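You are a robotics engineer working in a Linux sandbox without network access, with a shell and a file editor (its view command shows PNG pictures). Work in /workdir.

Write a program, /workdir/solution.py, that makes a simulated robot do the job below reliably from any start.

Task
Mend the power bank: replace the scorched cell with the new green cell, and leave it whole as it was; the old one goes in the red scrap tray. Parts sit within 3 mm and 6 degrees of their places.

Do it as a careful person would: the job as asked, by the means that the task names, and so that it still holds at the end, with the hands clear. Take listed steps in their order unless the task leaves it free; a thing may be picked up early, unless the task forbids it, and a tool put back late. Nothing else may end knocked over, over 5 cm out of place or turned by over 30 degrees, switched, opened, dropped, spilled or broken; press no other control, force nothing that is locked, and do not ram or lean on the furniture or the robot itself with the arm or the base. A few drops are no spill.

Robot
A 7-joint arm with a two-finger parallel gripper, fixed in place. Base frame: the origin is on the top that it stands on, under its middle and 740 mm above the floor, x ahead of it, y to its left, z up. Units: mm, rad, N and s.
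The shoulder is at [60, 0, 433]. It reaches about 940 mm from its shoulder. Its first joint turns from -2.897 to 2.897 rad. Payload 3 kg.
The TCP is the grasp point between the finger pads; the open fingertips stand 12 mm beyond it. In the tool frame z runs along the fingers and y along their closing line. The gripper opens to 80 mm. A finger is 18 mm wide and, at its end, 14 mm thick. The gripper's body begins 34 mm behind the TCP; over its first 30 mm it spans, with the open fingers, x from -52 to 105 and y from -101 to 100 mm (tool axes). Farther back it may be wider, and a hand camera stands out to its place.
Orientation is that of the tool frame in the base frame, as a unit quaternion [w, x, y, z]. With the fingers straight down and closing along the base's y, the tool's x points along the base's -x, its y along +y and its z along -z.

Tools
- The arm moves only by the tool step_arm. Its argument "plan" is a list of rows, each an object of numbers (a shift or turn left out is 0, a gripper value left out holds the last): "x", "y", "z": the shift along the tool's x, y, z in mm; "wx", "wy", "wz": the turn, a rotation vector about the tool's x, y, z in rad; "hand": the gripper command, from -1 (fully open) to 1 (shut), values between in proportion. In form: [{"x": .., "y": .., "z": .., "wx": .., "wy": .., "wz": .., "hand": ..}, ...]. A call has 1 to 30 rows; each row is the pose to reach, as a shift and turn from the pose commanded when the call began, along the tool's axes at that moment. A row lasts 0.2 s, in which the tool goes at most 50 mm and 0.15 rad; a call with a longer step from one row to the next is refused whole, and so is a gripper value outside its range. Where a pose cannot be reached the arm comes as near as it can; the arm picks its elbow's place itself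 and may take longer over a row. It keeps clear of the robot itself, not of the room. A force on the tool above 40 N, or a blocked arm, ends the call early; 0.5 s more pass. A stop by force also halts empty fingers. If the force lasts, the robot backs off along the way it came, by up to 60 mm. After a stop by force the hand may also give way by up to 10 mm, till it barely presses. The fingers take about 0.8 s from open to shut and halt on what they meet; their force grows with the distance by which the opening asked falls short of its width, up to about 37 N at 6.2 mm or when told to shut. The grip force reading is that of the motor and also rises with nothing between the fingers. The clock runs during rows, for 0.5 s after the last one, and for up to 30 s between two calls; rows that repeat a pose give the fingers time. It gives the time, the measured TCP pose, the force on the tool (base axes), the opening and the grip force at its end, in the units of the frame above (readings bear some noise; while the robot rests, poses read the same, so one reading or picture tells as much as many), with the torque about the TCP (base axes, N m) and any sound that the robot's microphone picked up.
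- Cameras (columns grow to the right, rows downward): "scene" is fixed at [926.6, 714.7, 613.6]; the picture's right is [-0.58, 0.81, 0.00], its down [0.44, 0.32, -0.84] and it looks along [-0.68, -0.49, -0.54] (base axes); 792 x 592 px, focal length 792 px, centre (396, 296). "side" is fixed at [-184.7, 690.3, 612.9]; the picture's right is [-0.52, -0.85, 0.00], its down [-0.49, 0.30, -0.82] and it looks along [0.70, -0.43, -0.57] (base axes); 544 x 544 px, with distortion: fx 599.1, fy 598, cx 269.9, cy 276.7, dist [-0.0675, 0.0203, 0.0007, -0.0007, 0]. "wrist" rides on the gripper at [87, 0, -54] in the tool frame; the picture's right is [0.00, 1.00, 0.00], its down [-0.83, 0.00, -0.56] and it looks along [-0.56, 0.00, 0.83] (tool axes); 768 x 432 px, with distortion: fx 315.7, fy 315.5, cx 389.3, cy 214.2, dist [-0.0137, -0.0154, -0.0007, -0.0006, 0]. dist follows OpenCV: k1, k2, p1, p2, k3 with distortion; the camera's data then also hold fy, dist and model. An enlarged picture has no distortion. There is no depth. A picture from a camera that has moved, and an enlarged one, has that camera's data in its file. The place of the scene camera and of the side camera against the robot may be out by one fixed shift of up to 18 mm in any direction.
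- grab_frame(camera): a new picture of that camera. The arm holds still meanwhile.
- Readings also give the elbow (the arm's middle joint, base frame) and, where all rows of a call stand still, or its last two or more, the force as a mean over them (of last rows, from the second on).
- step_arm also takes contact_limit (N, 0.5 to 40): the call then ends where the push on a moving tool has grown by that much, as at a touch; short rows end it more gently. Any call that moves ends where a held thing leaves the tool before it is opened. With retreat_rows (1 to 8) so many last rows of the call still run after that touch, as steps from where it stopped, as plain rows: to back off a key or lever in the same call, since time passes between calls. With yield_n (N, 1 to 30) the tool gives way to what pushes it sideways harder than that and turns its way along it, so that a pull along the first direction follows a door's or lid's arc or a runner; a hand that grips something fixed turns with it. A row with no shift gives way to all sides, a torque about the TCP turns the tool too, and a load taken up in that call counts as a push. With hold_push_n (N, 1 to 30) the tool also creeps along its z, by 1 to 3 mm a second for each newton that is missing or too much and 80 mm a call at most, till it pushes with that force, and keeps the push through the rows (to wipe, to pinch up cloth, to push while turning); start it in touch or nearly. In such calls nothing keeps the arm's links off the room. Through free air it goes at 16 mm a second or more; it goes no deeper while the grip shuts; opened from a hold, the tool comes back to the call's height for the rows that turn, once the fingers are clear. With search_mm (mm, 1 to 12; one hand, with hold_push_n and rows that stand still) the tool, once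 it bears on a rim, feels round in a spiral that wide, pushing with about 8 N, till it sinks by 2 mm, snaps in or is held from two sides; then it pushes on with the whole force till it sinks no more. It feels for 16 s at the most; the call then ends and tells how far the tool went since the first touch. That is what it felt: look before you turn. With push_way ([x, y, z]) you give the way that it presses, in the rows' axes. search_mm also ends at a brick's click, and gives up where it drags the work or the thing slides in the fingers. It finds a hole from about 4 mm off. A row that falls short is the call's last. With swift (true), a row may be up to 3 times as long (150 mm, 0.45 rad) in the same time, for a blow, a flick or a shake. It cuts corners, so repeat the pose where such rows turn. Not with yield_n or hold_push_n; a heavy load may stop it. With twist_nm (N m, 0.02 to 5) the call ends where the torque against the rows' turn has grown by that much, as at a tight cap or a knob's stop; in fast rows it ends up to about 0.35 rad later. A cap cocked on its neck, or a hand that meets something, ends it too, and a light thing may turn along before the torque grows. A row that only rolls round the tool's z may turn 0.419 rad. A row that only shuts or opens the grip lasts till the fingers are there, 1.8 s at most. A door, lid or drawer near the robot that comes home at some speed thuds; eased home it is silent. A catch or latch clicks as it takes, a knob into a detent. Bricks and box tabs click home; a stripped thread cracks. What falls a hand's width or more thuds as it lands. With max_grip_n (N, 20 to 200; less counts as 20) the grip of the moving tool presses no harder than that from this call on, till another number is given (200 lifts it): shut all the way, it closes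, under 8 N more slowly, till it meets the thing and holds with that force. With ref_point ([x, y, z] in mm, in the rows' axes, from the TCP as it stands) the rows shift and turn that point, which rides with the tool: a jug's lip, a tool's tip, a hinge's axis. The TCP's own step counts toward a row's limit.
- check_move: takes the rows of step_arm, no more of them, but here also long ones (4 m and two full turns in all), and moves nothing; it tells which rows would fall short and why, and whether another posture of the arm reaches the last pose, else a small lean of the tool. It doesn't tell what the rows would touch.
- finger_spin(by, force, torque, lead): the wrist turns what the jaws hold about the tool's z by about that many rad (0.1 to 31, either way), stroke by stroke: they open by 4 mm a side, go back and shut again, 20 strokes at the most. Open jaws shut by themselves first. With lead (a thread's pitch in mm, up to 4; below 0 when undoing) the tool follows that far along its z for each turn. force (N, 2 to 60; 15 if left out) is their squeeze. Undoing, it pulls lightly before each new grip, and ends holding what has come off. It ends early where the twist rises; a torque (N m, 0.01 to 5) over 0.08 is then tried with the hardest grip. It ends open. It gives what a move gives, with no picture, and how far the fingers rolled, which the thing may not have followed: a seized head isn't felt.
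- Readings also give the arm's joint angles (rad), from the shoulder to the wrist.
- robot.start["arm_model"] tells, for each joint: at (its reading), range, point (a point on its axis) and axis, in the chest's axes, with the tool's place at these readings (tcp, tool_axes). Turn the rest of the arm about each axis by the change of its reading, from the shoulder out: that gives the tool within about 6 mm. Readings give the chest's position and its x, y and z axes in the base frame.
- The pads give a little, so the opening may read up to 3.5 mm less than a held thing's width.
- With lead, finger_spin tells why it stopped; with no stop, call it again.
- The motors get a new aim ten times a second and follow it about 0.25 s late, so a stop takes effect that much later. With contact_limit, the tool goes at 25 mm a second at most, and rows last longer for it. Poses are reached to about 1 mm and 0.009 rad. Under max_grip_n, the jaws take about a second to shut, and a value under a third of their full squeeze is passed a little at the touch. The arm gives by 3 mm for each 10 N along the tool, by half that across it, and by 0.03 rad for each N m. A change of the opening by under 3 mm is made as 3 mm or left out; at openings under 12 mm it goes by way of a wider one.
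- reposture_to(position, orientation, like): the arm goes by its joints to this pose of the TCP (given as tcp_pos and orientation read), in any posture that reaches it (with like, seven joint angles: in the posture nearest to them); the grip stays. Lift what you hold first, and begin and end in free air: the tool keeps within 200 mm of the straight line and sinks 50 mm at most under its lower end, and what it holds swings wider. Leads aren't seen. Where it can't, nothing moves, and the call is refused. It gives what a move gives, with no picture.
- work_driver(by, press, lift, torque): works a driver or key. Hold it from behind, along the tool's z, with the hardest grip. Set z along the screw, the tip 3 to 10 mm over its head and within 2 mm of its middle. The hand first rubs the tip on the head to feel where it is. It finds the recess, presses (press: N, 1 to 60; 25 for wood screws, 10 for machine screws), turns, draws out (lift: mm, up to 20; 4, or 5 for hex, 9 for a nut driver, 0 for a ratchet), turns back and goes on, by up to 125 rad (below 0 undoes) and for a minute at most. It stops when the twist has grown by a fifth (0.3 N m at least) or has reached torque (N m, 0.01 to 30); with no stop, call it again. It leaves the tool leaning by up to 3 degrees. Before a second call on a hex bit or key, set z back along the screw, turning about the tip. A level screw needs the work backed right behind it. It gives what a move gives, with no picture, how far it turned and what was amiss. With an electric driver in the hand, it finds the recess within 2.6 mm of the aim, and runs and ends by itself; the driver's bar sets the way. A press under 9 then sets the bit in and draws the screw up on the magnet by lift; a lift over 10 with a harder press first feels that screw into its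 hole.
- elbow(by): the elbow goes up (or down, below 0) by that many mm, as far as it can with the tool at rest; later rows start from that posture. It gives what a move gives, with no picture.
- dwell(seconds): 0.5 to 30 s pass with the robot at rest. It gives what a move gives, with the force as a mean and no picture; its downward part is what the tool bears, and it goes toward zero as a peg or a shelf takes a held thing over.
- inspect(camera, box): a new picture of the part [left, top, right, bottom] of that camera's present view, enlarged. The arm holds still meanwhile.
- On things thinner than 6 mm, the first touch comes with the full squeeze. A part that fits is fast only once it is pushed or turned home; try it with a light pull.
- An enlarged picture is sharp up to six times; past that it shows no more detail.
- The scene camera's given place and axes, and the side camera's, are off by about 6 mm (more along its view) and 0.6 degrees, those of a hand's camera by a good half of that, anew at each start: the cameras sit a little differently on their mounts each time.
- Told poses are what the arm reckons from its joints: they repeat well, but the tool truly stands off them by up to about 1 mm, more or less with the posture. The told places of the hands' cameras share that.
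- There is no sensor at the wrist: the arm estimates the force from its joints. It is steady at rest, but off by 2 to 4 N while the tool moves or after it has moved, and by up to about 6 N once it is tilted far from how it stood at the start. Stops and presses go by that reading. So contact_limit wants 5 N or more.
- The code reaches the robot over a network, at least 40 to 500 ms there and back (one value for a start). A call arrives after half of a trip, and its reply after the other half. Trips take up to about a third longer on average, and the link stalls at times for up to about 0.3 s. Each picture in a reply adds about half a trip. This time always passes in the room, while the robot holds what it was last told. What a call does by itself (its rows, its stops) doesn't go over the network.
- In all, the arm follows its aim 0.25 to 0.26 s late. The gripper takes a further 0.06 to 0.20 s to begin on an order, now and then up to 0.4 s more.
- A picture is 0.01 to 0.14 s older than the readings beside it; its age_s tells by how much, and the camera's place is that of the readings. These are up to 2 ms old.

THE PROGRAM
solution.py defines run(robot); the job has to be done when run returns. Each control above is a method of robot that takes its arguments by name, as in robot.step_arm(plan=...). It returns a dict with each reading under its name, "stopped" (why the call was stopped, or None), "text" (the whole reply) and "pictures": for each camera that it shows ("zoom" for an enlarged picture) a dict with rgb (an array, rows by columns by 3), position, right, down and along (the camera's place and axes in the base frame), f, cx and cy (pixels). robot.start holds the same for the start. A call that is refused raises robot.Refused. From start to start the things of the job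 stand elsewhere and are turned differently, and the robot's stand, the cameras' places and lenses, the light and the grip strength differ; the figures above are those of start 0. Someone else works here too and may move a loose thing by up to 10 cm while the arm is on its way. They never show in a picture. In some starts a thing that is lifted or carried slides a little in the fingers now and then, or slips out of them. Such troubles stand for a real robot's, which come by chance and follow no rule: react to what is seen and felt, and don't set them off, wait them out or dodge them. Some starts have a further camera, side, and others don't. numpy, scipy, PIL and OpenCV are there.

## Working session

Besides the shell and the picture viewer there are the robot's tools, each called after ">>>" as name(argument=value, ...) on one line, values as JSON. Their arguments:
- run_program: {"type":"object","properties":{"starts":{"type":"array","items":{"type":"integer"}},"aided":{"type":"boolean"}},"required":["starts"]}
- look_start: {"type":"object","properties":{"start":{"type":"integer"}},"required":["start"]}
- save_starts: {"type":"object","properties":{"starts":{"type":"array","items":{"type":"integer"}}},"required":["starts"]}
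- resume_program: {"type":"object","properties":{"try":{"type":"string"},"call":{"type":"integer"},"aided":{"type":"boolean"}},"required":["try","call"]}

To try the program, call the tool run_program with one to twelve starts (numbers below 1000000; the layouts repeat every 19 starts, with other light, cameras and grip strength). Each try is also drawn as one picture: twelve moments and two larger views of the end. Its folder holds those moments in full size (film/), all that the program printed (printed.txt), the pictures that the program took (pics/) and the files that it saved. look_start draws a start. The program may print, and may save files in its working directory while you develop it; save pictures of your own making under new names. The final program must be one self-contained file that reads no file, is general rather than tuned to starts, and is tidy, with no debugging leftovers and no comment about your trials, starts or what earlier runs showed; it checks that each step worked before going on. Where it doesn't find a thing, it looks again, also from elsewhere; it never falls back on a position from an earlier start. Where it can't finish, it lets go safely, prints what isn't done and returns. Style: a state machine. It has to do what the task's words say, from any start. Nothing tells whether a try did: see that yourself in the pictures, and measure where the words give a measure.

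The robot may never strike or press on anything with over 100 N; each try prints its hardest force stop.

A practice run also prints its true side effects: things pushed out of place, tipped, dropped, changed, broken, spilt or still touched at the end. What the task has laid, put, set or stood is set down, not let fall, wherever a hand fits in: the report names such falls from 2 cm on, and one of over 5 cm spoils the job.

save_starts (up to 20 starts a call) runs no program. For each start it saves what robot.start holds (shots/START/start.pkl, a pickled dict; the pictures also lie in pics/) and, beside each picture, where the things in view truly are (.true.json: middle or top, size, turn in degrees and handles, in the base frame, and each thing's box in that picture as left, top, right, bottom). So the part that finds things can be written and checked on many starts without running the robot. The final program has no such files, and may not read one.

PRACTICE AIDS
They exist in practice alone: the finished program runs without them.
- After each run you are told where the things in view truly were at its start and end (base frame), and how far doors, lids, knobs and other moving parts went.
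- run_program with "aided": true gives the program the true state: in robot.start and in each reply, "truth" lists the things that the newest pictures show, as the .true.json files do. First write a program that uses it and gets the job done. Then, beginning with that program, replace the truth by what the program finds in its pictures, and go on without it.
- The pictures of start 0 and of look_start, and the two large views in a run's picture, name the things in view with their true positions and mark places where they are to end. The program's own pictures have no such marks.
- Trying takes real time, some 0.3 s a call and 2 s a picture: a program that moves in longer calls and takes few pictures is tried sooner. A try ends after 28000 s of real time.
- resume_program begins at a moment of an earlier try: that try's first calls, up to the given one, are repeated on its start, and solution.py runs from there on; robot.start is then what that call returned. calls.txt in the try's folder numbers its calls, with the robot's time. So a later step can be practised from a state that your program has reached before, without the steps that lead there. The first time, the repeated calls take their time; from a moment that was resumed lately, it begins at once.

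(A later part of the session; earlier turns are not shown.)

```bash
cd /workdir && cat src/d_arm.py
```

```text
# ------------------------------------------------------------------------ arm

SHOULDER = np.array([60.0, 0.0])
FINGERTIP = 12.0                        # beyond the TCP
WIDE_OPEN = 80.0


class Setback(Exception):
    """A step went wrong; the program looks again and tries anew."""


def heading(pose):
    """The level direction in which the hand camera looks."""
    return np.arctan2(-pose.R[1, 0], -pose.R[0, 0])


def polar(pose):
    """Distance and bearing from the shoulder, and the last joint's rough turn."""
    x, y = pose.p[:2] - SHOULDER
    bearing = np.arctan2(y, x)
    return np.array([np.hypot(x, y), bearing, wrap(heading(pose) - bearing - np.pi / 4)])


def leg(start, end, stride, swing):
    """Poses from start to end, round the shoulder and within the wrist's range."""
    a, b = polar(start), polar(end)
    spin = (b - a)[1:].sum()
    tilt = (Pose(R=start.R).inverse @ turn(z=-spin) @ Pose(R=end.R)).six[3:]
    length = np.linalg.norm([b[0] - a[0], (b[1] - a[1]) * max(a[0], b[0]), end.p[2] - start.p[2]])
    count = int(np.ceil(max(length / stride, (abs(spin) + np.linalg.norm(tilt)) / swing, 1)))
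    poses = []
    for t in np.arange(1, count + 1) / count:
        radius, bearing, _ = a + t * (b - a)
        xy = SHOULDER + radius * np.array([np.cos(bearing), np.sin(bearing)])
        R = turn(z=t * spin).R @ start.R @ turn(*(t * tilt)).R
        poses.append(Pose([*xy, start.p[2] + t * (end.p[2] - start.p[2])], R))
    return poses


def finger_points(opening, side):
    """Points on one finger, in the tool frame."""
    return np.array([[x, side * (opening / 2 + t * (14 + 0.4 * max(-z, 0))), z]
                     for z in (FINGERTIP, 5, -2, -10, -18, -26, -34)
                     for x in (-9, 0, 9) for t in (0, 0.5, 1)])


def both_fingers(opening):
    return np.r_[finger_points(opening, 1), finger_points(opening, -1)]


HAND_BODY = np.array(
    [[x, y, -34] for x in np.linspace(-52, 80, 8) for y in np.linspace(-102, 102, 23)]
    + [[105, y, -58] for y in np.linspace(-102, 102, 11)]
    + [[x, y, z] for x in (-52, 25, 105) for y in (-102, 0, 102) for z in (-70, -105)]
    + [[80 * np.cos(a), 80 * np.sin(a), z] for a in np.arange(8) * np.pi / 4 for z in (-170, -260)])


class Arm:
    """Moves the arm to absolute poses, and takes the hand camera's pictures."""

    def __init__(self, robot):
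        self.robot = robot
        self.reading = robot.start
        self.aim = self.pose            # the commanded pose, which rows start from
        self.opening = float(robot.start["grip_width"])
        self.eye = Eye()
        self.lens = Picture(robot.start["pictures"]["wrist"], self.eye)
        self.mount = self.pose.inverse @ self.lens.told
        self.offset = np.zeros(3)       # the true grasp point, in the tool frame
        self.load = None                # the part in the fingers
        self.hold = None                # its pose in the tool frame
        self.snapped = False            # whether a catch was last heard to close

    @property
    def pose(self):
        quaternion = np.roll(self.reading["orientation"], -1)
        return Pose(self.reading["tcp_pos"], Rotation.from_quat(quaternion).as_matrix())

    @property
    def width(self):
        return float(self.reading["grip_width"])

    def rows(self, poses):
        """The plan for the poses. Its turns run on smoothly past a half turn."""
        back, last, plan = self.aim.inverse, np.zeros(3), []
        for pose in poses:
            six = (back @ pose).six
            if np.linalg.norm(six[3:] - last) > np.pi:
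                six[3:] -= 2 * np.pi * unit(six[3:])
            last = six[3:]
            plan.append(dict(zip(("x", "y", "z", "wx", "wy", "wz"), map(float, six))))
        return plan

    def send(self, plan, **options):
        self.reading = self.robot.step_arm(plan=plan, **options)
        for line in self.reading["text"].splitlines():
            if line.startswith("heard"):
                for sound in re.findall(r"snap|pop", line):
                    self.snapped = sound == "snap"

    def step(self, poses, **options):
        """Run one call of rows. Tells whether it ended at a touch."""
        self.send(self.rows(poses), **options)
        stopped, pose = self.reading["stopped"], self.pose
        miss = (poses[-1].inverse @ pose).six
        if stopped or "out of reach" in self.reading["text"]:
            self.aim = pose
        elif np.linalg.norm(miss[:3]) > 1.5 or np.linalg.norm(miss[3:]) > 0.015:
            self.aim = poses[-1] if options else pose
        else:
            self.aim = poses[-1] @ Pose.of(0.3 * miss)
        if self.load and abs(self.width - self.load.width) > 6:
            part, self.load = self.load, None
            part.pose, part.views = pose @ self.hold, []
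            raise Setback(f"the {part.name} has left the fingers")
        if stopped and "contact_limit" not in options:
            raise Setback(f"the arm was stopped: {stopped}")
        if "out of reach" in self.reading["text"] and np.linalg.norm(miss[:3]) > 3:
            raise Setback("a pose is out of reach")
        return bool(stopped)

    def follow(self, *waypoints):
        """Go through free air, more gently with a load."""
        stride, swing = (25, 0.1) if self.load else (42, 0.14)
        poses = [self.aim]
        for waypoint in waypoints:
            poses += leg(poses[-1], waypoint, stride, swing) + [waypoint]
        for first in range(1, len(poses), 21):
            self.step(poses[first:first + 21])

    def can_follow(self, waypoints):
        poses = [self.aim]
        for waypoint in waypoints:
            poses += leg(poses[-1], waypoint, 150, 0.6)
        try:
            reply = self.robot.check_move(plan=self.rows(poses[1:]))
        except self.robot.Refused:
            return False
        return "short" not in reply["text"]

    def feel(self, shift, force, stride=1.5):
        """Move straight by the shift till a touch. Tells whether there was one."""
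        count = int(min(np.ceil(np.linalg.norm(shift) / stride), 30))
        poses = [self.aim + np.multiply(shift, k / count) for k in range(1, count + 1)]
        return self.step(poses, contact_limit=force)

    def settle(self, goal, tolerance):
        """Go to a nearby pose, and correct what the readings show to be off."""
        self.follow(goal)
        for _ in range(6):
            miss = goal.p - self.pose.p
            if (np.abs(miss @ goal.R) <= tolerance).all():
                return
            self.step([self.aim + miss * 0.5])

    def jaws(self, opening):
        if abs(opening - self.opening) > 0.1:
            self.send([{"hand": float(1 - 2 * opening / WIDE_OPEN)}])
            self.opening = opening

    def release(self, opening):
        part, self.load = self.load, None
        part.pose, part.views = self.pose @ self.hold, []
        self.jaws(opening)

    def look(self, points=None):
        """A picture of the hand camera, enlarged round the points if given."""
        size = self.lens.size
        low, high = np.zeros(2), size
        if points is not None:
            pixels = self.lens.project(points, self.pose @ self.mount @ self.eye.error)
            low, high = np.clip(pixels.min(0), 0, size), np.clip(pixels.max(0), 0, size)
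        half = size * np.clip(((high - low + 12) / size).max(), 1 / 5, 1) / 2
        middle = np.clip((low + high) / 2, half, size - half)
        box = [int(round(edge)) for edge in (*(middle - half), *(middle + half))]
        data = self.robot.inspect(camera="wrist", box=box)["pictures"]["zoom"]
        hand = self.pose @ Pose(self.offset)
        screens = [(Solid(finger_points(self.width + 1, side)), hand) for side in (1, -1)]
        if self.load:
            screens += [(solid, self.pose @ self.hold) for solid in self.load.shape]
        return Picture(data, self.eye, screens)

    def vantage(self, target, distance, yaw, pitch):
        """The tool pose from which the hand camera looks straight at the target."""
        tool = turn(z=yaw) @ HAND_DOWN @ turn(y=pitch)
        camera = tool @ self.mount
        return tool + (target - distance * camera.R[:, 2] - camera.p)
```

```bash
cd /workdir && cat src/e_bench.py
```

```text
# ---------------------------------------------------------------------- grips

# The tool's pose in the part's frame; the grip of least cost is the one to prefer.
Grip = namedtuple("Grip", "pose width opening cost")


def either_way(pose, width, opening, cost=0.0):
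    """A grip from above at the pose, with the camera toward either end."""
    return [Grip(pose @ HAND_DOWN @ way, width, opening, cost) for way in (Pose(), HALF_TURN)]


def lid_grips():
    for x, z, opening in product((0, 18, -18, 38, -38), (-10, 1), (74, 65)):
        cost = abs(x) / 50 + (z + 10) / 8 + (74 - opening) / 10
        yield from either_way(Pose([x, 0, z]), 58.6, opening, cost)


def strap_grips():
    """By its ends or across it, and from aslant so as to right it when it has toppled."""
    for opening in (60, 53):
        yield from either_way(Pose([0, 0, 3.6]), 47.0, opening, (60 - opening) / 10)
    for y in (0, 13, -13):
        yield from either_way(flat(0, y, 4.5, np.pi / 2), 14.5, 25, 1.5 + abs(y) / 13)
    for side, pitch, (x, z) in product((1, -1), np.arange(0.2, 3.2, 0.07), [(2.5, 9), (7.5, 10.5)]):
        pose = Pose([0, 0, -3]) @ turn(y=side * pitch) @ Pose([side * x, 0, z])
        yield from either_way(pose, 47.0, 56, 2 + 2 * pitch + x / 5)
    for pitch in (np.pi / 2, -np.pi / 2):
        pose = Pose([0, 0, -7.85]) @ turn(y=pitch) @ flat(0, 0, 7, np.pi / 2)
        yield from either_way(pose, 14.5, 25, 8)


# A finger is thicker than the gap between the cells, so in the bank a cell is
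# held with the hand leaning outward and the tips just past the cell's middle.
CELL_RADIUS = 9.2
CELL_WIDTH = 17.0
BAY_LEAN = np.radians(22)
BAY_OPENING = 22.5
BAY_DEPTH = 2.7
BAY_GRIP_X = -4.0                       # between the clips and the strap's post


def lean(seat):
    return turn(x=-np.sign(seat.p[1]) * BAY_LEAN)


def bay_grips(seat):
    pose = lean(seat) @ Pose([BAY_GRIP_X, 0, FINGERTIP - BAY_DEPTH])
    return either_way(pose, CELL_WIDTH, BAY_OPENING, 1.5)


def cell_grips():
    """Grips that suit the bank, then others to shift a cell that leaves no room for those."""
    for roll, opening in [(0, 32), (0, 25), (0.12, 25), (-0.12, 25), (0.21, 24), (-0.21, 24)]:
        for x in (0, 4, -5):
            pose = turn(x=roll) @ Pose([BAY_GRIP_X + x, 0, FINGERTIP - 5 + 12 * abs(roll)])
            cost = 2 * abs(roll) + (32 - opening + abs(x)) / 20
            yield from either_way(pose, CELL_WIDTH, opening, cost)
    for seat in SEATS:
        yield from bay_grips(seat)
    for pitch in (0, 0.35, -0.35):
        slant = turn(y=pitch) @ Pose([0, 0, FINGERTIP - 4])
        for x in (0, 11, -11, 20, -20):
            yield from either_way(Pose([x, 0, 0]) @ slant, CELL_WIDTH, 26, 3.5 + abs(x) / 40 + abs(pitch))
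        for y in (0, 5, -5):
            yield from either_way(flat(0, y, 0, np.pi / 2) @ slant, 64.0, 74, 4 + abs(y) / 10 + abs(pitch))


# ------------------------------------------------------------------ the bench

Box = namedtuple("Box", "frame low high rounding", defaults=[0.0])

BOARD = Box(Pose(), (-260, -165, -500), (260, 135, MAT))
FIXTURES = (
    [Box(Pose([x, y, 0]), (-4, -14, 0), (4, 14, 15)) for x in (-192, -148.5) for y in (9.5, -46.5, -102.5)]
    + [Box(Pose([165.5, y, 0]), (-6, -6, 0), (6, 6, 18)) for y in (-96, -63)])
LEAFLET_ZONE = Box(Pose([0, -172, 0]) @ turn(x=0.58), (-340, -300, -50), (340, 0, 350))
VISE_BOXES = [Box(Pose(), (x0, -y, 0), (x1, y, top)) for x0, x1, y, top in [
    (-80, 80, 45, 20), (-73, 73, 18, 34),                       # foot and jaws
    (-57, 57, 30, 36), (-56, -23, 27, 44),                      # case and circuit board
    (-20, -6, 27, 52), (39, 52, 27, 52), (26, 36, 5, 52)]]      # clips and post
TRAY_WALLS = [Box(Pose(), (x0, y0, 0), (x1, y1, 26)) for x0, x1, y0, y1 in
              [(-58, -53, -35, 35), (53, 58, -35, 35), (-58, 58, -35, -31), (-58, 58, 31, 35)]]
TRAY_FLOOR = 4.0
TRAVEL_FLOOR = 40.0                     # above whatever may lie on the board
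BLIND_FLOOR = 300.0                     # above whatever may stand on the table


def placed(boxes, pose):
    return [box._replace(frame=pose @ box.frame) for box in boxes]


def clearance(points, boxes):
    """The least distance of each set of points from the boxes, negative inside one."""
    least = np.full(points.shape[:-2], np.inf)
    columns = points.reshape(-1, 3).T
    for box in boxes:
        low, high = np.array([box.low, box.high], float)[..., None]
        local = box.frame.R.T @ (columns - box.frame.p[:, None])
        outside = np.abs(local - (low + high) / 2) - (high - low) / 2
        distance = np.sqrt((np.maximum(outside, 0) ** 2).sum(0)) + np.minimum(outside.max(0), 0)
        least = np.minimum(least, distance.reshape(points.shape[:-1]).min(-1) - box.rounding)
    return least


def rolled_up(pose, up=UP):
    """The pose turned about its own x till its z is nearest to `up`."""
    y = unit(np.cross(up, pose.R[:, 0]))
    return Pose(pose.p, np.c_[pose.R[:, 0], y, np.cross(pose.R[:, 0], y)])


def headroom(tool, opening):
    """How high the lowest point of the hand is."""
    return (tool @ np.r_[HAND_BODY, both_fingers(opening)])[:, 2].min()


class Bench:
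    """Where things are, and which ways and places are free."""

    def __init__(self, arm):
        self.arm = arm
        self.board = None
        self.bank = None
        leaning = [turn(y=0.35), turn(y=-0.35)]
        askew = [turn(x=0.45), turn(x=-0.45)]
        fallen = [turn(y=1.45), turn(y=-1.45), turn(y=np.pi)]
        self.lid = Part("lid", LID, lid_grips(), leaning + askew, LID_HOME)
        self.strap = Part("strap", STRAP, strap_grips(), fallen + askew, STRAP_HOME)
        self.old = Part("scorched cell", cell_shape("brown"), cell_grips(), leaning)
        self.new = Part("new cell", cell_shape("green"), cell_grips(), leaning)
        self.tray = Part("scrap tray", TRAY)
        self.blocked = []               # places where something unknown was met

    def is_cell(self, part):
        return part in (self.old, self.new)

    def sound_cells(self):
        """The poses of the bank's cells that are not known to be scorched."""
        return [self.bank @ seat for seat in SEATS if seat is not self.new.home]

    def obstacles(self, target=None):
        """Boxes round all that is known, but for the part to be gripped and the load."""
        if self.board is None:
            return []
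        boxes = placed(FIXTURES + [LEAFLET_ZONE], self.board) + placed(VISE_BOXES, self.bank)
        boxes += [Box(pose, (-25, 0, 0), (25, 0, 0), CELL_RADIUS) for pose in self.sound_cells()]
        for part in (self.lid, self.strap, self.old, self.new, self.tray):
            if part.pose is None or part in (target, self.arm.load):
                continue
            if part is self.tray and target and span(target.pose.p, part.pose.p) < 60:
                boxes += placed(TRAY_WALLS, part.pose)
            else:
                boxes.append(Box(part.pose, part.low, part.high))
        return boxes

    def over_bank(self, part):
        """Whether any of the part lies on the vise."""
        outline = (self.bank.inverse @ part.pose) @ box_points(part.low, part.high)
        return clearance(outline * [1, 1, 0], VISE_BOXES[:1]) < 2

    def is_home(self, part, slack=4.0):
        """Whether the part is so near its place in the bank, and the right way round."""
        local = (self.bank @ part.home).inverse @ part.pose
        if self.is_cell(part):
            local = rolled_up(local)
        elif part is self.strap and local.R[0, 0] < 0:
            local = local @ HALF_TURN
        corners = box_points(part.low, part.high, 200)
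        return np.linalg.norm(local @ corners - corners, axis=1).max() < slack

    def hand_points(self):
        points = [HAND_BODY, both_fingers(self.arm.width)]
        if self.arm.load:
            points.append(self.arm.hold @ box_points(self.arm.load.low, self.arm.load.high))
        return np.concatenate(points)

    def room_for_hand(self, tools, opening, boxes):
        """The least gap round the fingers at these tool poses, or None where the hand can't be.

        The hand's body and the ground are known with a margin, so their gaps count thrice.
        """
        fingers, body = (np.concatenate([tool @ points for tool in tools])
                         for points in (both_fingers(opening), HAND_BODY))
        hand = np.r_[fingers, body]
        rest = min(clearance(body, boxes), clearance(hand, placed([BOARD], self.board)),
                   hand[:, 2].min() - self.board.p[2])
        return min(clearance(fingers, boxes), 3 * rest) if rest > 0.3 else None

    def route(self, goal, *then):
        """The lowest free way to the goal from which the arm can go on, or None."""
        if abs(polar(goal)[2]) > np.radians(155):
            return None
        start, hand, boxes = self.arm.aim, self.hand_points(), self.obstacles()
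        floor, checks = BLIND_FLOOR if self.board is None else TRAVEL_FLOOR, 0
        for height in np.arange(min(start.p[2], goal.p[2]), 420, 8):
            a = start.at_height(max(start.p[2], height))
            for b in [goal, goal.at_height(height)] if height > goal.p[2] else [goal]:
                swept = np.concatenate([pose @ hand for pose in [a] + leg(a, b, 15, 0.15)])
                if swept[:, 2].min() < floor or clearance(swept, boxes) < 7:
                    continue
                way = ([a] if height > start.p[2] else []) + ([goal] if b is goal else [b, goal])
                if self.arm.can_follow(way + list(then)):
                    return way
                checks += 1
                if checks > 1:
                    return None
        return None

    def view(self, target, distance, yaw=None, pitch=0.5):
        """Bring the hand camera over the target, as near to the wish as it can be."""
        yaw = heading(self.arm.aim) if yaw is None else yaw
        hand, boxes, options = self.hand_points(), self.obstacles(), []
        for swing, nod, farther in product(np.arange(-5, 7) * np.pi / 6, (0, -0.25, 0.25, -0.5), (0, 50)):
            pose = self.arm.vantage(target, distance + farther, yaw + swing, pitch + nod)
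            radius, _, twist = polar(pose @ Pose([0, 0, -210]))
            strain = 3 * max(abs(twist) - 2.1, 0) + max(290 - radius, radius - 700, 0) / 25
            options.append((abs(swing) + 4 * abs(nod) + farther / 40 + strain, pose))
        for pose in cheapest_first(options)[:40]:
            points = pose @ hand
            if points[:, 2].min() > TRAVEL_FLOOR and clearance(points, boxes) > 15:
                way = self.route(pose)
                if way:
                    return self.arm.follow(*way)
        raise Setback("there is no place to look from")

    def set_down_postures(self, part):
        """The held part as upright as the hand can set it on level 0, and as it will then lie."""
        tool = self.arm.hold.inverse
        tilts = sorted(np.outer([1, -1], [0, 0.1, 0.2, 0.3, *np.arange(1.57, 3.2, 0.1)]).flat, key=abs)
        tilt = max(tilts, key=lambda tilt: min(
            headroom(part.resting(turn(y=tilt), 0) @ tool, part.width + 14), 1))
        return (part.resting(turn(y=angle), 0) for angle in (tilt, tilt - wrap(tilt, np.pi / 2)))

    def free_places(self, part):
        """Where the held part can be set down, each with the tool's pose to take it up again."""
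        boxes = self.obstacles() + self.blocked
        if part is not self.new and self.new.pose is not None:
            boxes.append(Box(self.new.pose, (-50, -35, -9), (50, 35, 9)))
        posture, lying = self.set_down_postures(part)
        grip = next((grip for grip in [part.grip, *part.grips]
                     if grip and headroom(lying @ grip.pose, grip.opening) > 1.5), part.grips[0])
        tools = posture @ self.arm.hold.inverse, lying @ grip.pose
        outline = lying @ box_points(part.low, part.high, 12)
        bodies = [(outline, 1), (tools[0] @ both_fingers(min(part.width + 14, WIDE_OPEN)), 1),
                  (tools[1] @ both_fingers(grip.opening), 1), *((tool @ HAND_BODY, 3) for tool in tools)]
        options = []
        for yaw in np.arange(-3, 5) * np.pi / 4:
            spots = np.array(list(product(range(-240, 241, 12), range(-120, 121, 12), [MAT])))
            there = spots[:, None] + turn(z=yaw) @ outline
            inside = (there > np.add(BOARD.low, 8)) & (there < np.add(BOARD.high, -8))
            gaps = np.where(inside[..., :2].all((1, 2)), 22.0, 0.0)
            for points, weight in bodies:
                spots, gaps = spots[gaps > 5], gaps[gaps > 5]
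                there = self.board @ (spots[:, None] + turn(z=yaw) @ points)
                gaps = np.minimum(gaps, weight * clearance(there, boxes))
            for spot, gap in zip(spots[gaps > 5], gaps[gaps > 5]):
                place = self.board @ flat(*spot, yaw)
                if all(radius > 270 and abs(twist) < 2.6
                       for radius, _, twist in (polar(place @ tool) for tool in tools)):
                    far = span(place.p, self.bank.p) + 0.3 * span(place.p, self.arm.aim.p)
                    near_edge = max(-30 - spot[1], spot[1] - 70, 0)
                    options.append((far + 2 * near_edge + 40 * abs(yaw) - 7 * gap,
                                    (place @ posture, place @ tools[1])))
        return cheapest_first(options)
```

```bash
cd /workdir && sed -n 1,320p src/f_job.py
```

```text
# ------------------------------------------------------------- handling parts

HOVER = 45.0                            # the last look is from this far back
CARRY_HEIGHT = TRAVEL_FLOOR - MAT + 3
LOOSE = [8, 8, 4, 0.05, 0.1, 0.2]       # how unsure a spotted pose is
FALLEN = [8, 8, 8, 0.3, 0.3, 0.2]       # and that of a part that may have fallen
IN_HAND = [4, 1, 4, 0.03, 0.2, 0.03]    # how a part may shift in the fingers


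class Handling(Bench):
    """Finding, taking and setting down parts."""

    def __init__(self, arm):
        super().__init__(arm)
        self.misses = Counter()         # for each part, and for each of its grips

    def freedom(self, part, spread):
        return np.multiply(spread, [1, 1, 1, not self.is_cell(part), 1, 1])

    def surroundings(self, part, pose, margin):
        return pose @ box_points(part.low - [margin, margin, 0], part.high + [margin, margin, 0], 200)

    def candidates(self, pictures, part, frame, half_size, pitch):
        """Fits of the part to pictures, the best first. It may have fallen on other things."""
        spots = []
        for rise in [0] if part is self.tray else range(0, 61, 12):
            level = self.board.p[2] + MAT + part.middle[2] - part.low[2] + rise
            plan = Plan(pictures, frame, half_size, level, pitch)
            base, limits = (self.board, (380, 240)) if rise < 30 else (self.bank, (110, 80))
            local = base.inverse @ plan.points
            allowed = (np.abs(local[..., :2]) < limits).all(2) & (local[..., 1] > -185)
            spots += [(-score, pose) for score, pose in plan.spot(part.shape, allowed)]
        fits, tried = [], []
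        for spot in cheapest_first(spots):
            sight = unit(spot.p - pictures[0].camera.p)
            if all(np.linalg.norm(np.cross(sight, spot.p - other)) > 12 for other in tried):
                tried.append(spot.p)
                for posture in part.postures:
                    fit = fit_shape(pictures, part.shape, spot @ posture @ Pose(-part.middle),
                                    self.freedom(part, FALLEN), 8)
                    if self.may_be(part, fit.pose, pictures[0]):
                        fits.append(fit)
            if len(tried) == 5 or any(fit.support > 0.8 for fit in fits):
                break
        return sorted(fits, key=lambda fit: -fit.support)

    def may_be(self, part, pose, picture):
        """Rules out poses under the table, other colours, and the bank's sound cell."""
        twins = self.sound_cells() if part is self.new else []
        return ((pose @ part.points)[:, 2].min() > self.board.p[2] - 12
                and has_colours(picture, part.shape, pose)
                and all(np.linalg.norm(twin.p - pose.p) > 12 for twin in twins))

    def study(self, part, guess):
        """Look closely at where the part should be, if need be from two sides.

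        Tells whether it is there or near by.
        """
        arm, distance = self.arm, 130 + part.high[0] + 30 * bool(self.arm.load)
        self.view(guess.p, distance)
        views = [arm.look(self.surroundings(part, guess, 30))]
        fit = fit_shape(views, part.shape, guess, self.freedom(part, LOOSE))
        if not (fit.support > 0.75 and self.levelled(part, fit.pose)
                and self.may_be(part, fit.pose, views[0])):
            views = [arm.look()]
            aside = heading(arm.aim) - np.sign(polar(arm.aim)[2]) * np.pi / 2
            self.view(guess.p, distance, aside, 0.1)
            views.append(arm.look())
            fits = self.candidates(views, part, flat(*guess.p), (130, 130), 1.5)
            if not fits or fits[0].support < 0.45:
                return False
            fit = fits[0]
        pose = self.levelled(part, fit.pose) or fit.pose
        if not self.is_cell(part) and pose.R[:, 0] @ (part.pose or guess).R[:, 0] < 0:
            pose = pose @ HALF_TURN
        part.pose, part.views = (part is self.lid and face_lid(views[0], pose)) or pose, views
        return True

    def overviews(self):
        """Pictures of the whole board from one place after another."""
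        for x, y, yaw in [(-120, 0, np.pi / 2), (120, 0, np.pi / 2), (-220, 40, 0),
                          (220, 40, np.pi), (0, 60, -np.pi / 2)]:
            self.view(self.board @ [x, y, MAT], 330, self.board.yaw + yaw)
            yield self.arm.look()

    def find(self, part):
        """Find the part where it was, or else anywhere on and round the board."""
        if part.pose is not None and self.study(part, part.pose):
            return
        for picture in self.overviews():
            for fit in self.candidates([picture], part, self.board, (380, 240), 2.0)[:1]:
                if fit.support > 0.3 and self.study(part, fit.pose):
                    return
        raise Setback(f"the {part.name} is not to be found")

    def confirm(self, part):
        """Check from where the hand is that the part has stayed, and refine its pose."""
        views = [self.arm.look(self.surroundings(part, part.pose, 12))]
        level = self.levelled(part, part.pose)
        if level:
            fit = fit_shape(views, part.shape, level, [3, 3, 0, 0, 0, 0.1], 4)
        else:
            views += part.views[:2]
            fit = fit_shape(views, part.shape, part.pose, self.freedom(part, [3, 3, 3, 0.1, 0.1, 0.1]), 4)
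        if fit.support < 0.4:
            part.views = []
            raise Setback(f"the {part.name} is not where it was expected")
        part.pose, part.views = fit.pose, views

    def levelled(self, part, pose):
        """The pose made exact, if the part lies flat on the board or in its place; else None."""
        pose = rolled_up(pose) if self.is_cell(part) else pose
        heights = [MAT - part.low[2]]
        if part.home and span(pose.p, (self.bank @ part.home).p) < 5:
            heights.append(part.home.p[2])
        for z in self.bank.p[2] + np.array(heights):
            if abs(pose.p[2] - z) < 2.5 and pose.tilt < 0.05:
                return flat(*pose.p[:2], z, pose.yaw)
        return None

    def sight_bank(self):
        """The pose of the open bank, as it looks from where the hand is."""
        fit = fit_shape([self.arm.look(self.bank @ VISE[0].points)], OPEN_BANK, self.bank,
                        [1, 1, 0, 0, 0, 0.015 * (self.arm.load is not self.lid)], 4)
        if fit.support < 0.55 or span(fit.pose.p, self.bank.p) > 2.5:
            self.find_bank()
            raise Setback("the vise was not where it was expected")
        return fit.pose

    def find_bank(self):
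        """Find the vise anew, and with it what lies on it."""
        for distance, swing in [(260, 0), (360, np.pi / 2), (360, -np.pi / 2)]:
            self.view(self.bank.p, distance, heading(self.arm.aim) + swing)
            picture = self.arm.look()
            plan = Plan([picture], self.bank, (220, 220), self.bank.p[2] + 20, 2.0)
            near = np.linalg.norm(plan.points - self.bank.p, axis=2) < 115
            for guess in [self.bank] + [pose for _, pose in plan.spot(VISE, near)]:
                yaw = self.bank.yaw + wrap(guess.yaw - self.bank.yaw, np.pi)
                fit = fit_shape([picture], OPEN_BANK, flat(*guess.p[:2], self.bank.p[2], yaw),
                                [8, 8, 0, 0, 0, 0.2], 10)
                if fit.support > 0.75:
                    for part in (self.lid, self.strap, self.old, self.new):
                        if part.pose is not None and self.over_bank(part):
                            part.pose = fit.pose @ self.bank.inverse @ part.pose
                    self.bank = fit.pose
                    return

    def measure_hold(self):
        """See how the part sits in the fingers; an unclear picture changes nothing."""
        arm, part = self.arm, self.arm.load
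        guess = arm.pose @ arm.hold
        picture = arm.look(self.surroundings(part, guess, 5))
        lengthwise = abs(arm.hold.R[0, 0]) > 0.5
        spread = self.freedom(part, IN_HAND if lengthwise else [1, 4, 4, 0, 0.03, 0.03])
        fit = fit_shape([picture], part.shape, guess, spread, 4)
        for pitch in (0, 0.25, -0.25):
            if fit.support < 0.65:
                other = fit_shape([picture], part.shape, arm.pose @ turn(y=pitch) @ arm.hold, spread, 10)
                if other.support > fit.support + 0.15:
                    fit = other
        if fit.support > 0.4:
            hold = arm.pose.inverse @ fit.pose
            arm.hold = rolled_up(hold, -UP) if self.is_cell(part) else hold

    def grasp_pose(self, part, grip):
        pose = rolled_up(part.pose) if self.is_cell(part) else part.pose
        return pose @ grip.pose @ Pose(-self.arm.offset)

    def approach(self, part, grips):
        """Go to just above the part, for the best grip that is free and in reach."""
        arm, boxes, options = self.arm, self.obstacles(part), []
        for grip in grips:
            grasp = self.grasp_pose(part, grip)
            if grasp.R[2, 2] > -0.65:
                continue
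            hover = grasp @ Pose([0, 0, -HOVER])
            hover += UP * max(TRAVEL_FLOOR + 2 - headroom(hover, arm.width), 0)
            tools = [pose @ Pose(arm.offset) for pose in [hover] + leg(hover, grasp, 8, 1)]
            gap = self.room_for_hand(tools, grip.opening, boxes)
            if gap is not None and gap > (-8 if self.over_bank(part) else 0.5):
                risk = max(4 - gap, 0) * (1 + self.misses[part]) + 3 * self.misses[part, grip]
                reversal = bool(part.grip) and grip.pose.R[0, 0] * part.grip.pose.R[0, 0] < 0
                cost = grip.cost + risk + 0.9 * reversal + 0.1 * abs(polar(grasp)[2])
                options.append((cost, (grip, hover, grasp)))
        for grip, hover, grasp in cheapest_first(options):
            way = self.route(hover, grasp)
            if way:
                arm.follow(*way)
                return grip
        raise Setback(f"there is no way to grip the {part.name}")

    def grasp(self, part, grip):
        """From above the part: go down round it and shut the fingers."""
        arm, grasp = self.arm, self.grasp_pose(part, grip)
        self.misses.update([part, (part, grip)])
        part.views = []
        arm.jaws(grip.opening)
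        back = grasp @ Pose([0, 0, (grip.pose.inverse @ part.points)[:, 2].min() - FINGERTIP - 4])
        arm.follow(back)
        arm.feel(grasp.p - back.p, 7, 3)
        if np.linalg.norm(arm.pose.p - grasp.p) > 2.5:
            raise Setback(f"the fingers met something on the way to the {part.name}")
        arm.settle(grasp, (1.5, 0.6, 0.5))
        arm.jaws(0)
        if abs(arm.width - grip.width) > 3:
            arm.jaws(grip.opening)
            raise Setback(f"the fingers missed the {part.name}")
        self.misses.subtract([part, (part, grip)])
        part.width = arm.width
        arm.load, arm.hold = part, Pose(arm.offset) @ grip.pose.inverse
        arm.snapped = False
        arm.follow(arm.pose)

    def lift(self, height):
        """Draw the held part straight up, out of its catch if it has one."""
        self.arm.step([self.arm.aim + UP * z for z in np.arange(1, 9) * 1.5])
        self.arm.follow(self.arm.aim + UP * (height - 12))
        self.measure_hold()

    def take(self, part):
        """Pick up a part that has just been found."""
        grip = self.approach(part, part.grips)
        self.confirm(part)
        lowest = (part.pose @ part.points)[:, 2].min()
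        self.grasp(part, grip)
        self.lift(max(TRAVEL_FLOOR + 3 - lowest, 18))

    def carry(self, pose, height, *then):
        """Bring the held part to so high over the pose. Tells whether there is a way."""
        tool = pose @ self.arm.hold.inverse
        way = self.route(tool + UP * height, tool, *then)
        if way:
            self.arm.follow(*way)
            self.measure_hold()
        return bool(way)

    def set_down(self, pose, opening):
        """From above the pose: lower the held part till it bears, and let go."""
        arm, part = self.arm, self.arm.load
        tool = pose @ arm.hold.inverse
        arm.follow(tool.at_height(arm.aim.p[2]))
        if not arm.feel(UP * (tool.p[2] + 6 - arm.aim.p[2]), 7, 5):
            arm.feel(-UP * 14, 5)
        if arm.pose.p[2] > tool.p[2] + 7:
            self.blocked.append(Box(pose, part.low, part.high))
            arm.follow(tool + UP * (CARRY_HEIGHT + 15))
            raise Setback(f"something is in the way of the {part.name}")
        self.let_go(opening)

    def let_go(self, opening):
        arm = self.arm
        arm.step([arm.pose + UP * 0.3])
        arm.release(opening)
        arm.follow(arm.aim @ Pose([0, 0, -HOVER]))

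    def park(self):
        """Set the held part down on a free place of the board."""
        part, tried = self.arm.load, []
        for pose, regrasp in self.free_places(part):
            if all(span(pose.p, other.p) > 35 or pose.yaw != other.yaw for other in tried):
                if self.carry(pose, CARRY_HEIGHT, regrasp):
                    return self.set_down(pose, min(part.width + 14, WIDE_OPEN))
                tried.append(pose)
                if len(tried) > 40:
                    break
        raise Setback(f"there is no place for the {part.name}")

    def press_home(self, part):
        """Press on the middle of the lid or strap with the shut fingertips."""
        arm = self.arm
        self.approach(part, either_way(Pose([0, 0, FINGERTIP]), 0, 0))
        arm.jaws(0)
        arm.feel(-UP * (HOVER - 6), 7, 5)
        arm.feel(-UP * 22, 28, 1.0)
        arm.follow(arm.aim + UP * HOVER)
        part.views = []


# -------------------------------------------------------------------- the job

CALIBRATION_VIEWS = [                   # wrist turn, pitch, sidestep, distance
    (-1.7, 0.5, 80, 190), (-0.9, 0.0, -80, 170), (0.0, 0.5, -100, 170), (0.0, -0.1, 90, 170),
    (1.0, 0.3, 0, 150), (1.8, 0.0, 60, 170), (1.8, 0.55, -70, 200)]
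LID_CLEAR = 33.0                        # so high over its place a part is clear of the bank
STRAP_CLEAR = 19.0
NUDGES = [(0, 0), (0.5, 0.6), (-0.5, -0.6), (0, 0), (0.7, -0.5), (-0.7, 0.5),
          (0, 1.2), (0, -1.2), (1.5, 0), (-1.5, 0)]


class Job(Handling):
    """The state machine. Each state does one step and names the next one."""

    STEPS = {
        "survey": "finding the power bank",
        "calibrate": "measuring the power bank",
        "take_stock": "finding the new cell and the scrap tray",
        "remove_lid": "taking off the lid",
        "read_bay": "telling which cell is scorched",
        "remove_strap": "taking off the strap",
        "scrap_old_cell": "putting the scorched cell in the scrap tray",
        "insert_new_cell": "putting in the new cell",
        "fit_strap": "putting the strap back",
        "fit_lid": "putting the lid back",
        "final_check": "checking the result",
    }
    TRIES = 14

    def __init__(self, robot):
        super().__init__(Arm(robot))
        self.robot = robot

    def run(self):
        state, tries = "survey", Counter()
        while state != "done" and tries[state] < self.TRIES:
            tries[state] += 1
            try:
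                state = getattr(self, state)()
            except (Setback, self.robot.Refused) as trouble:
```

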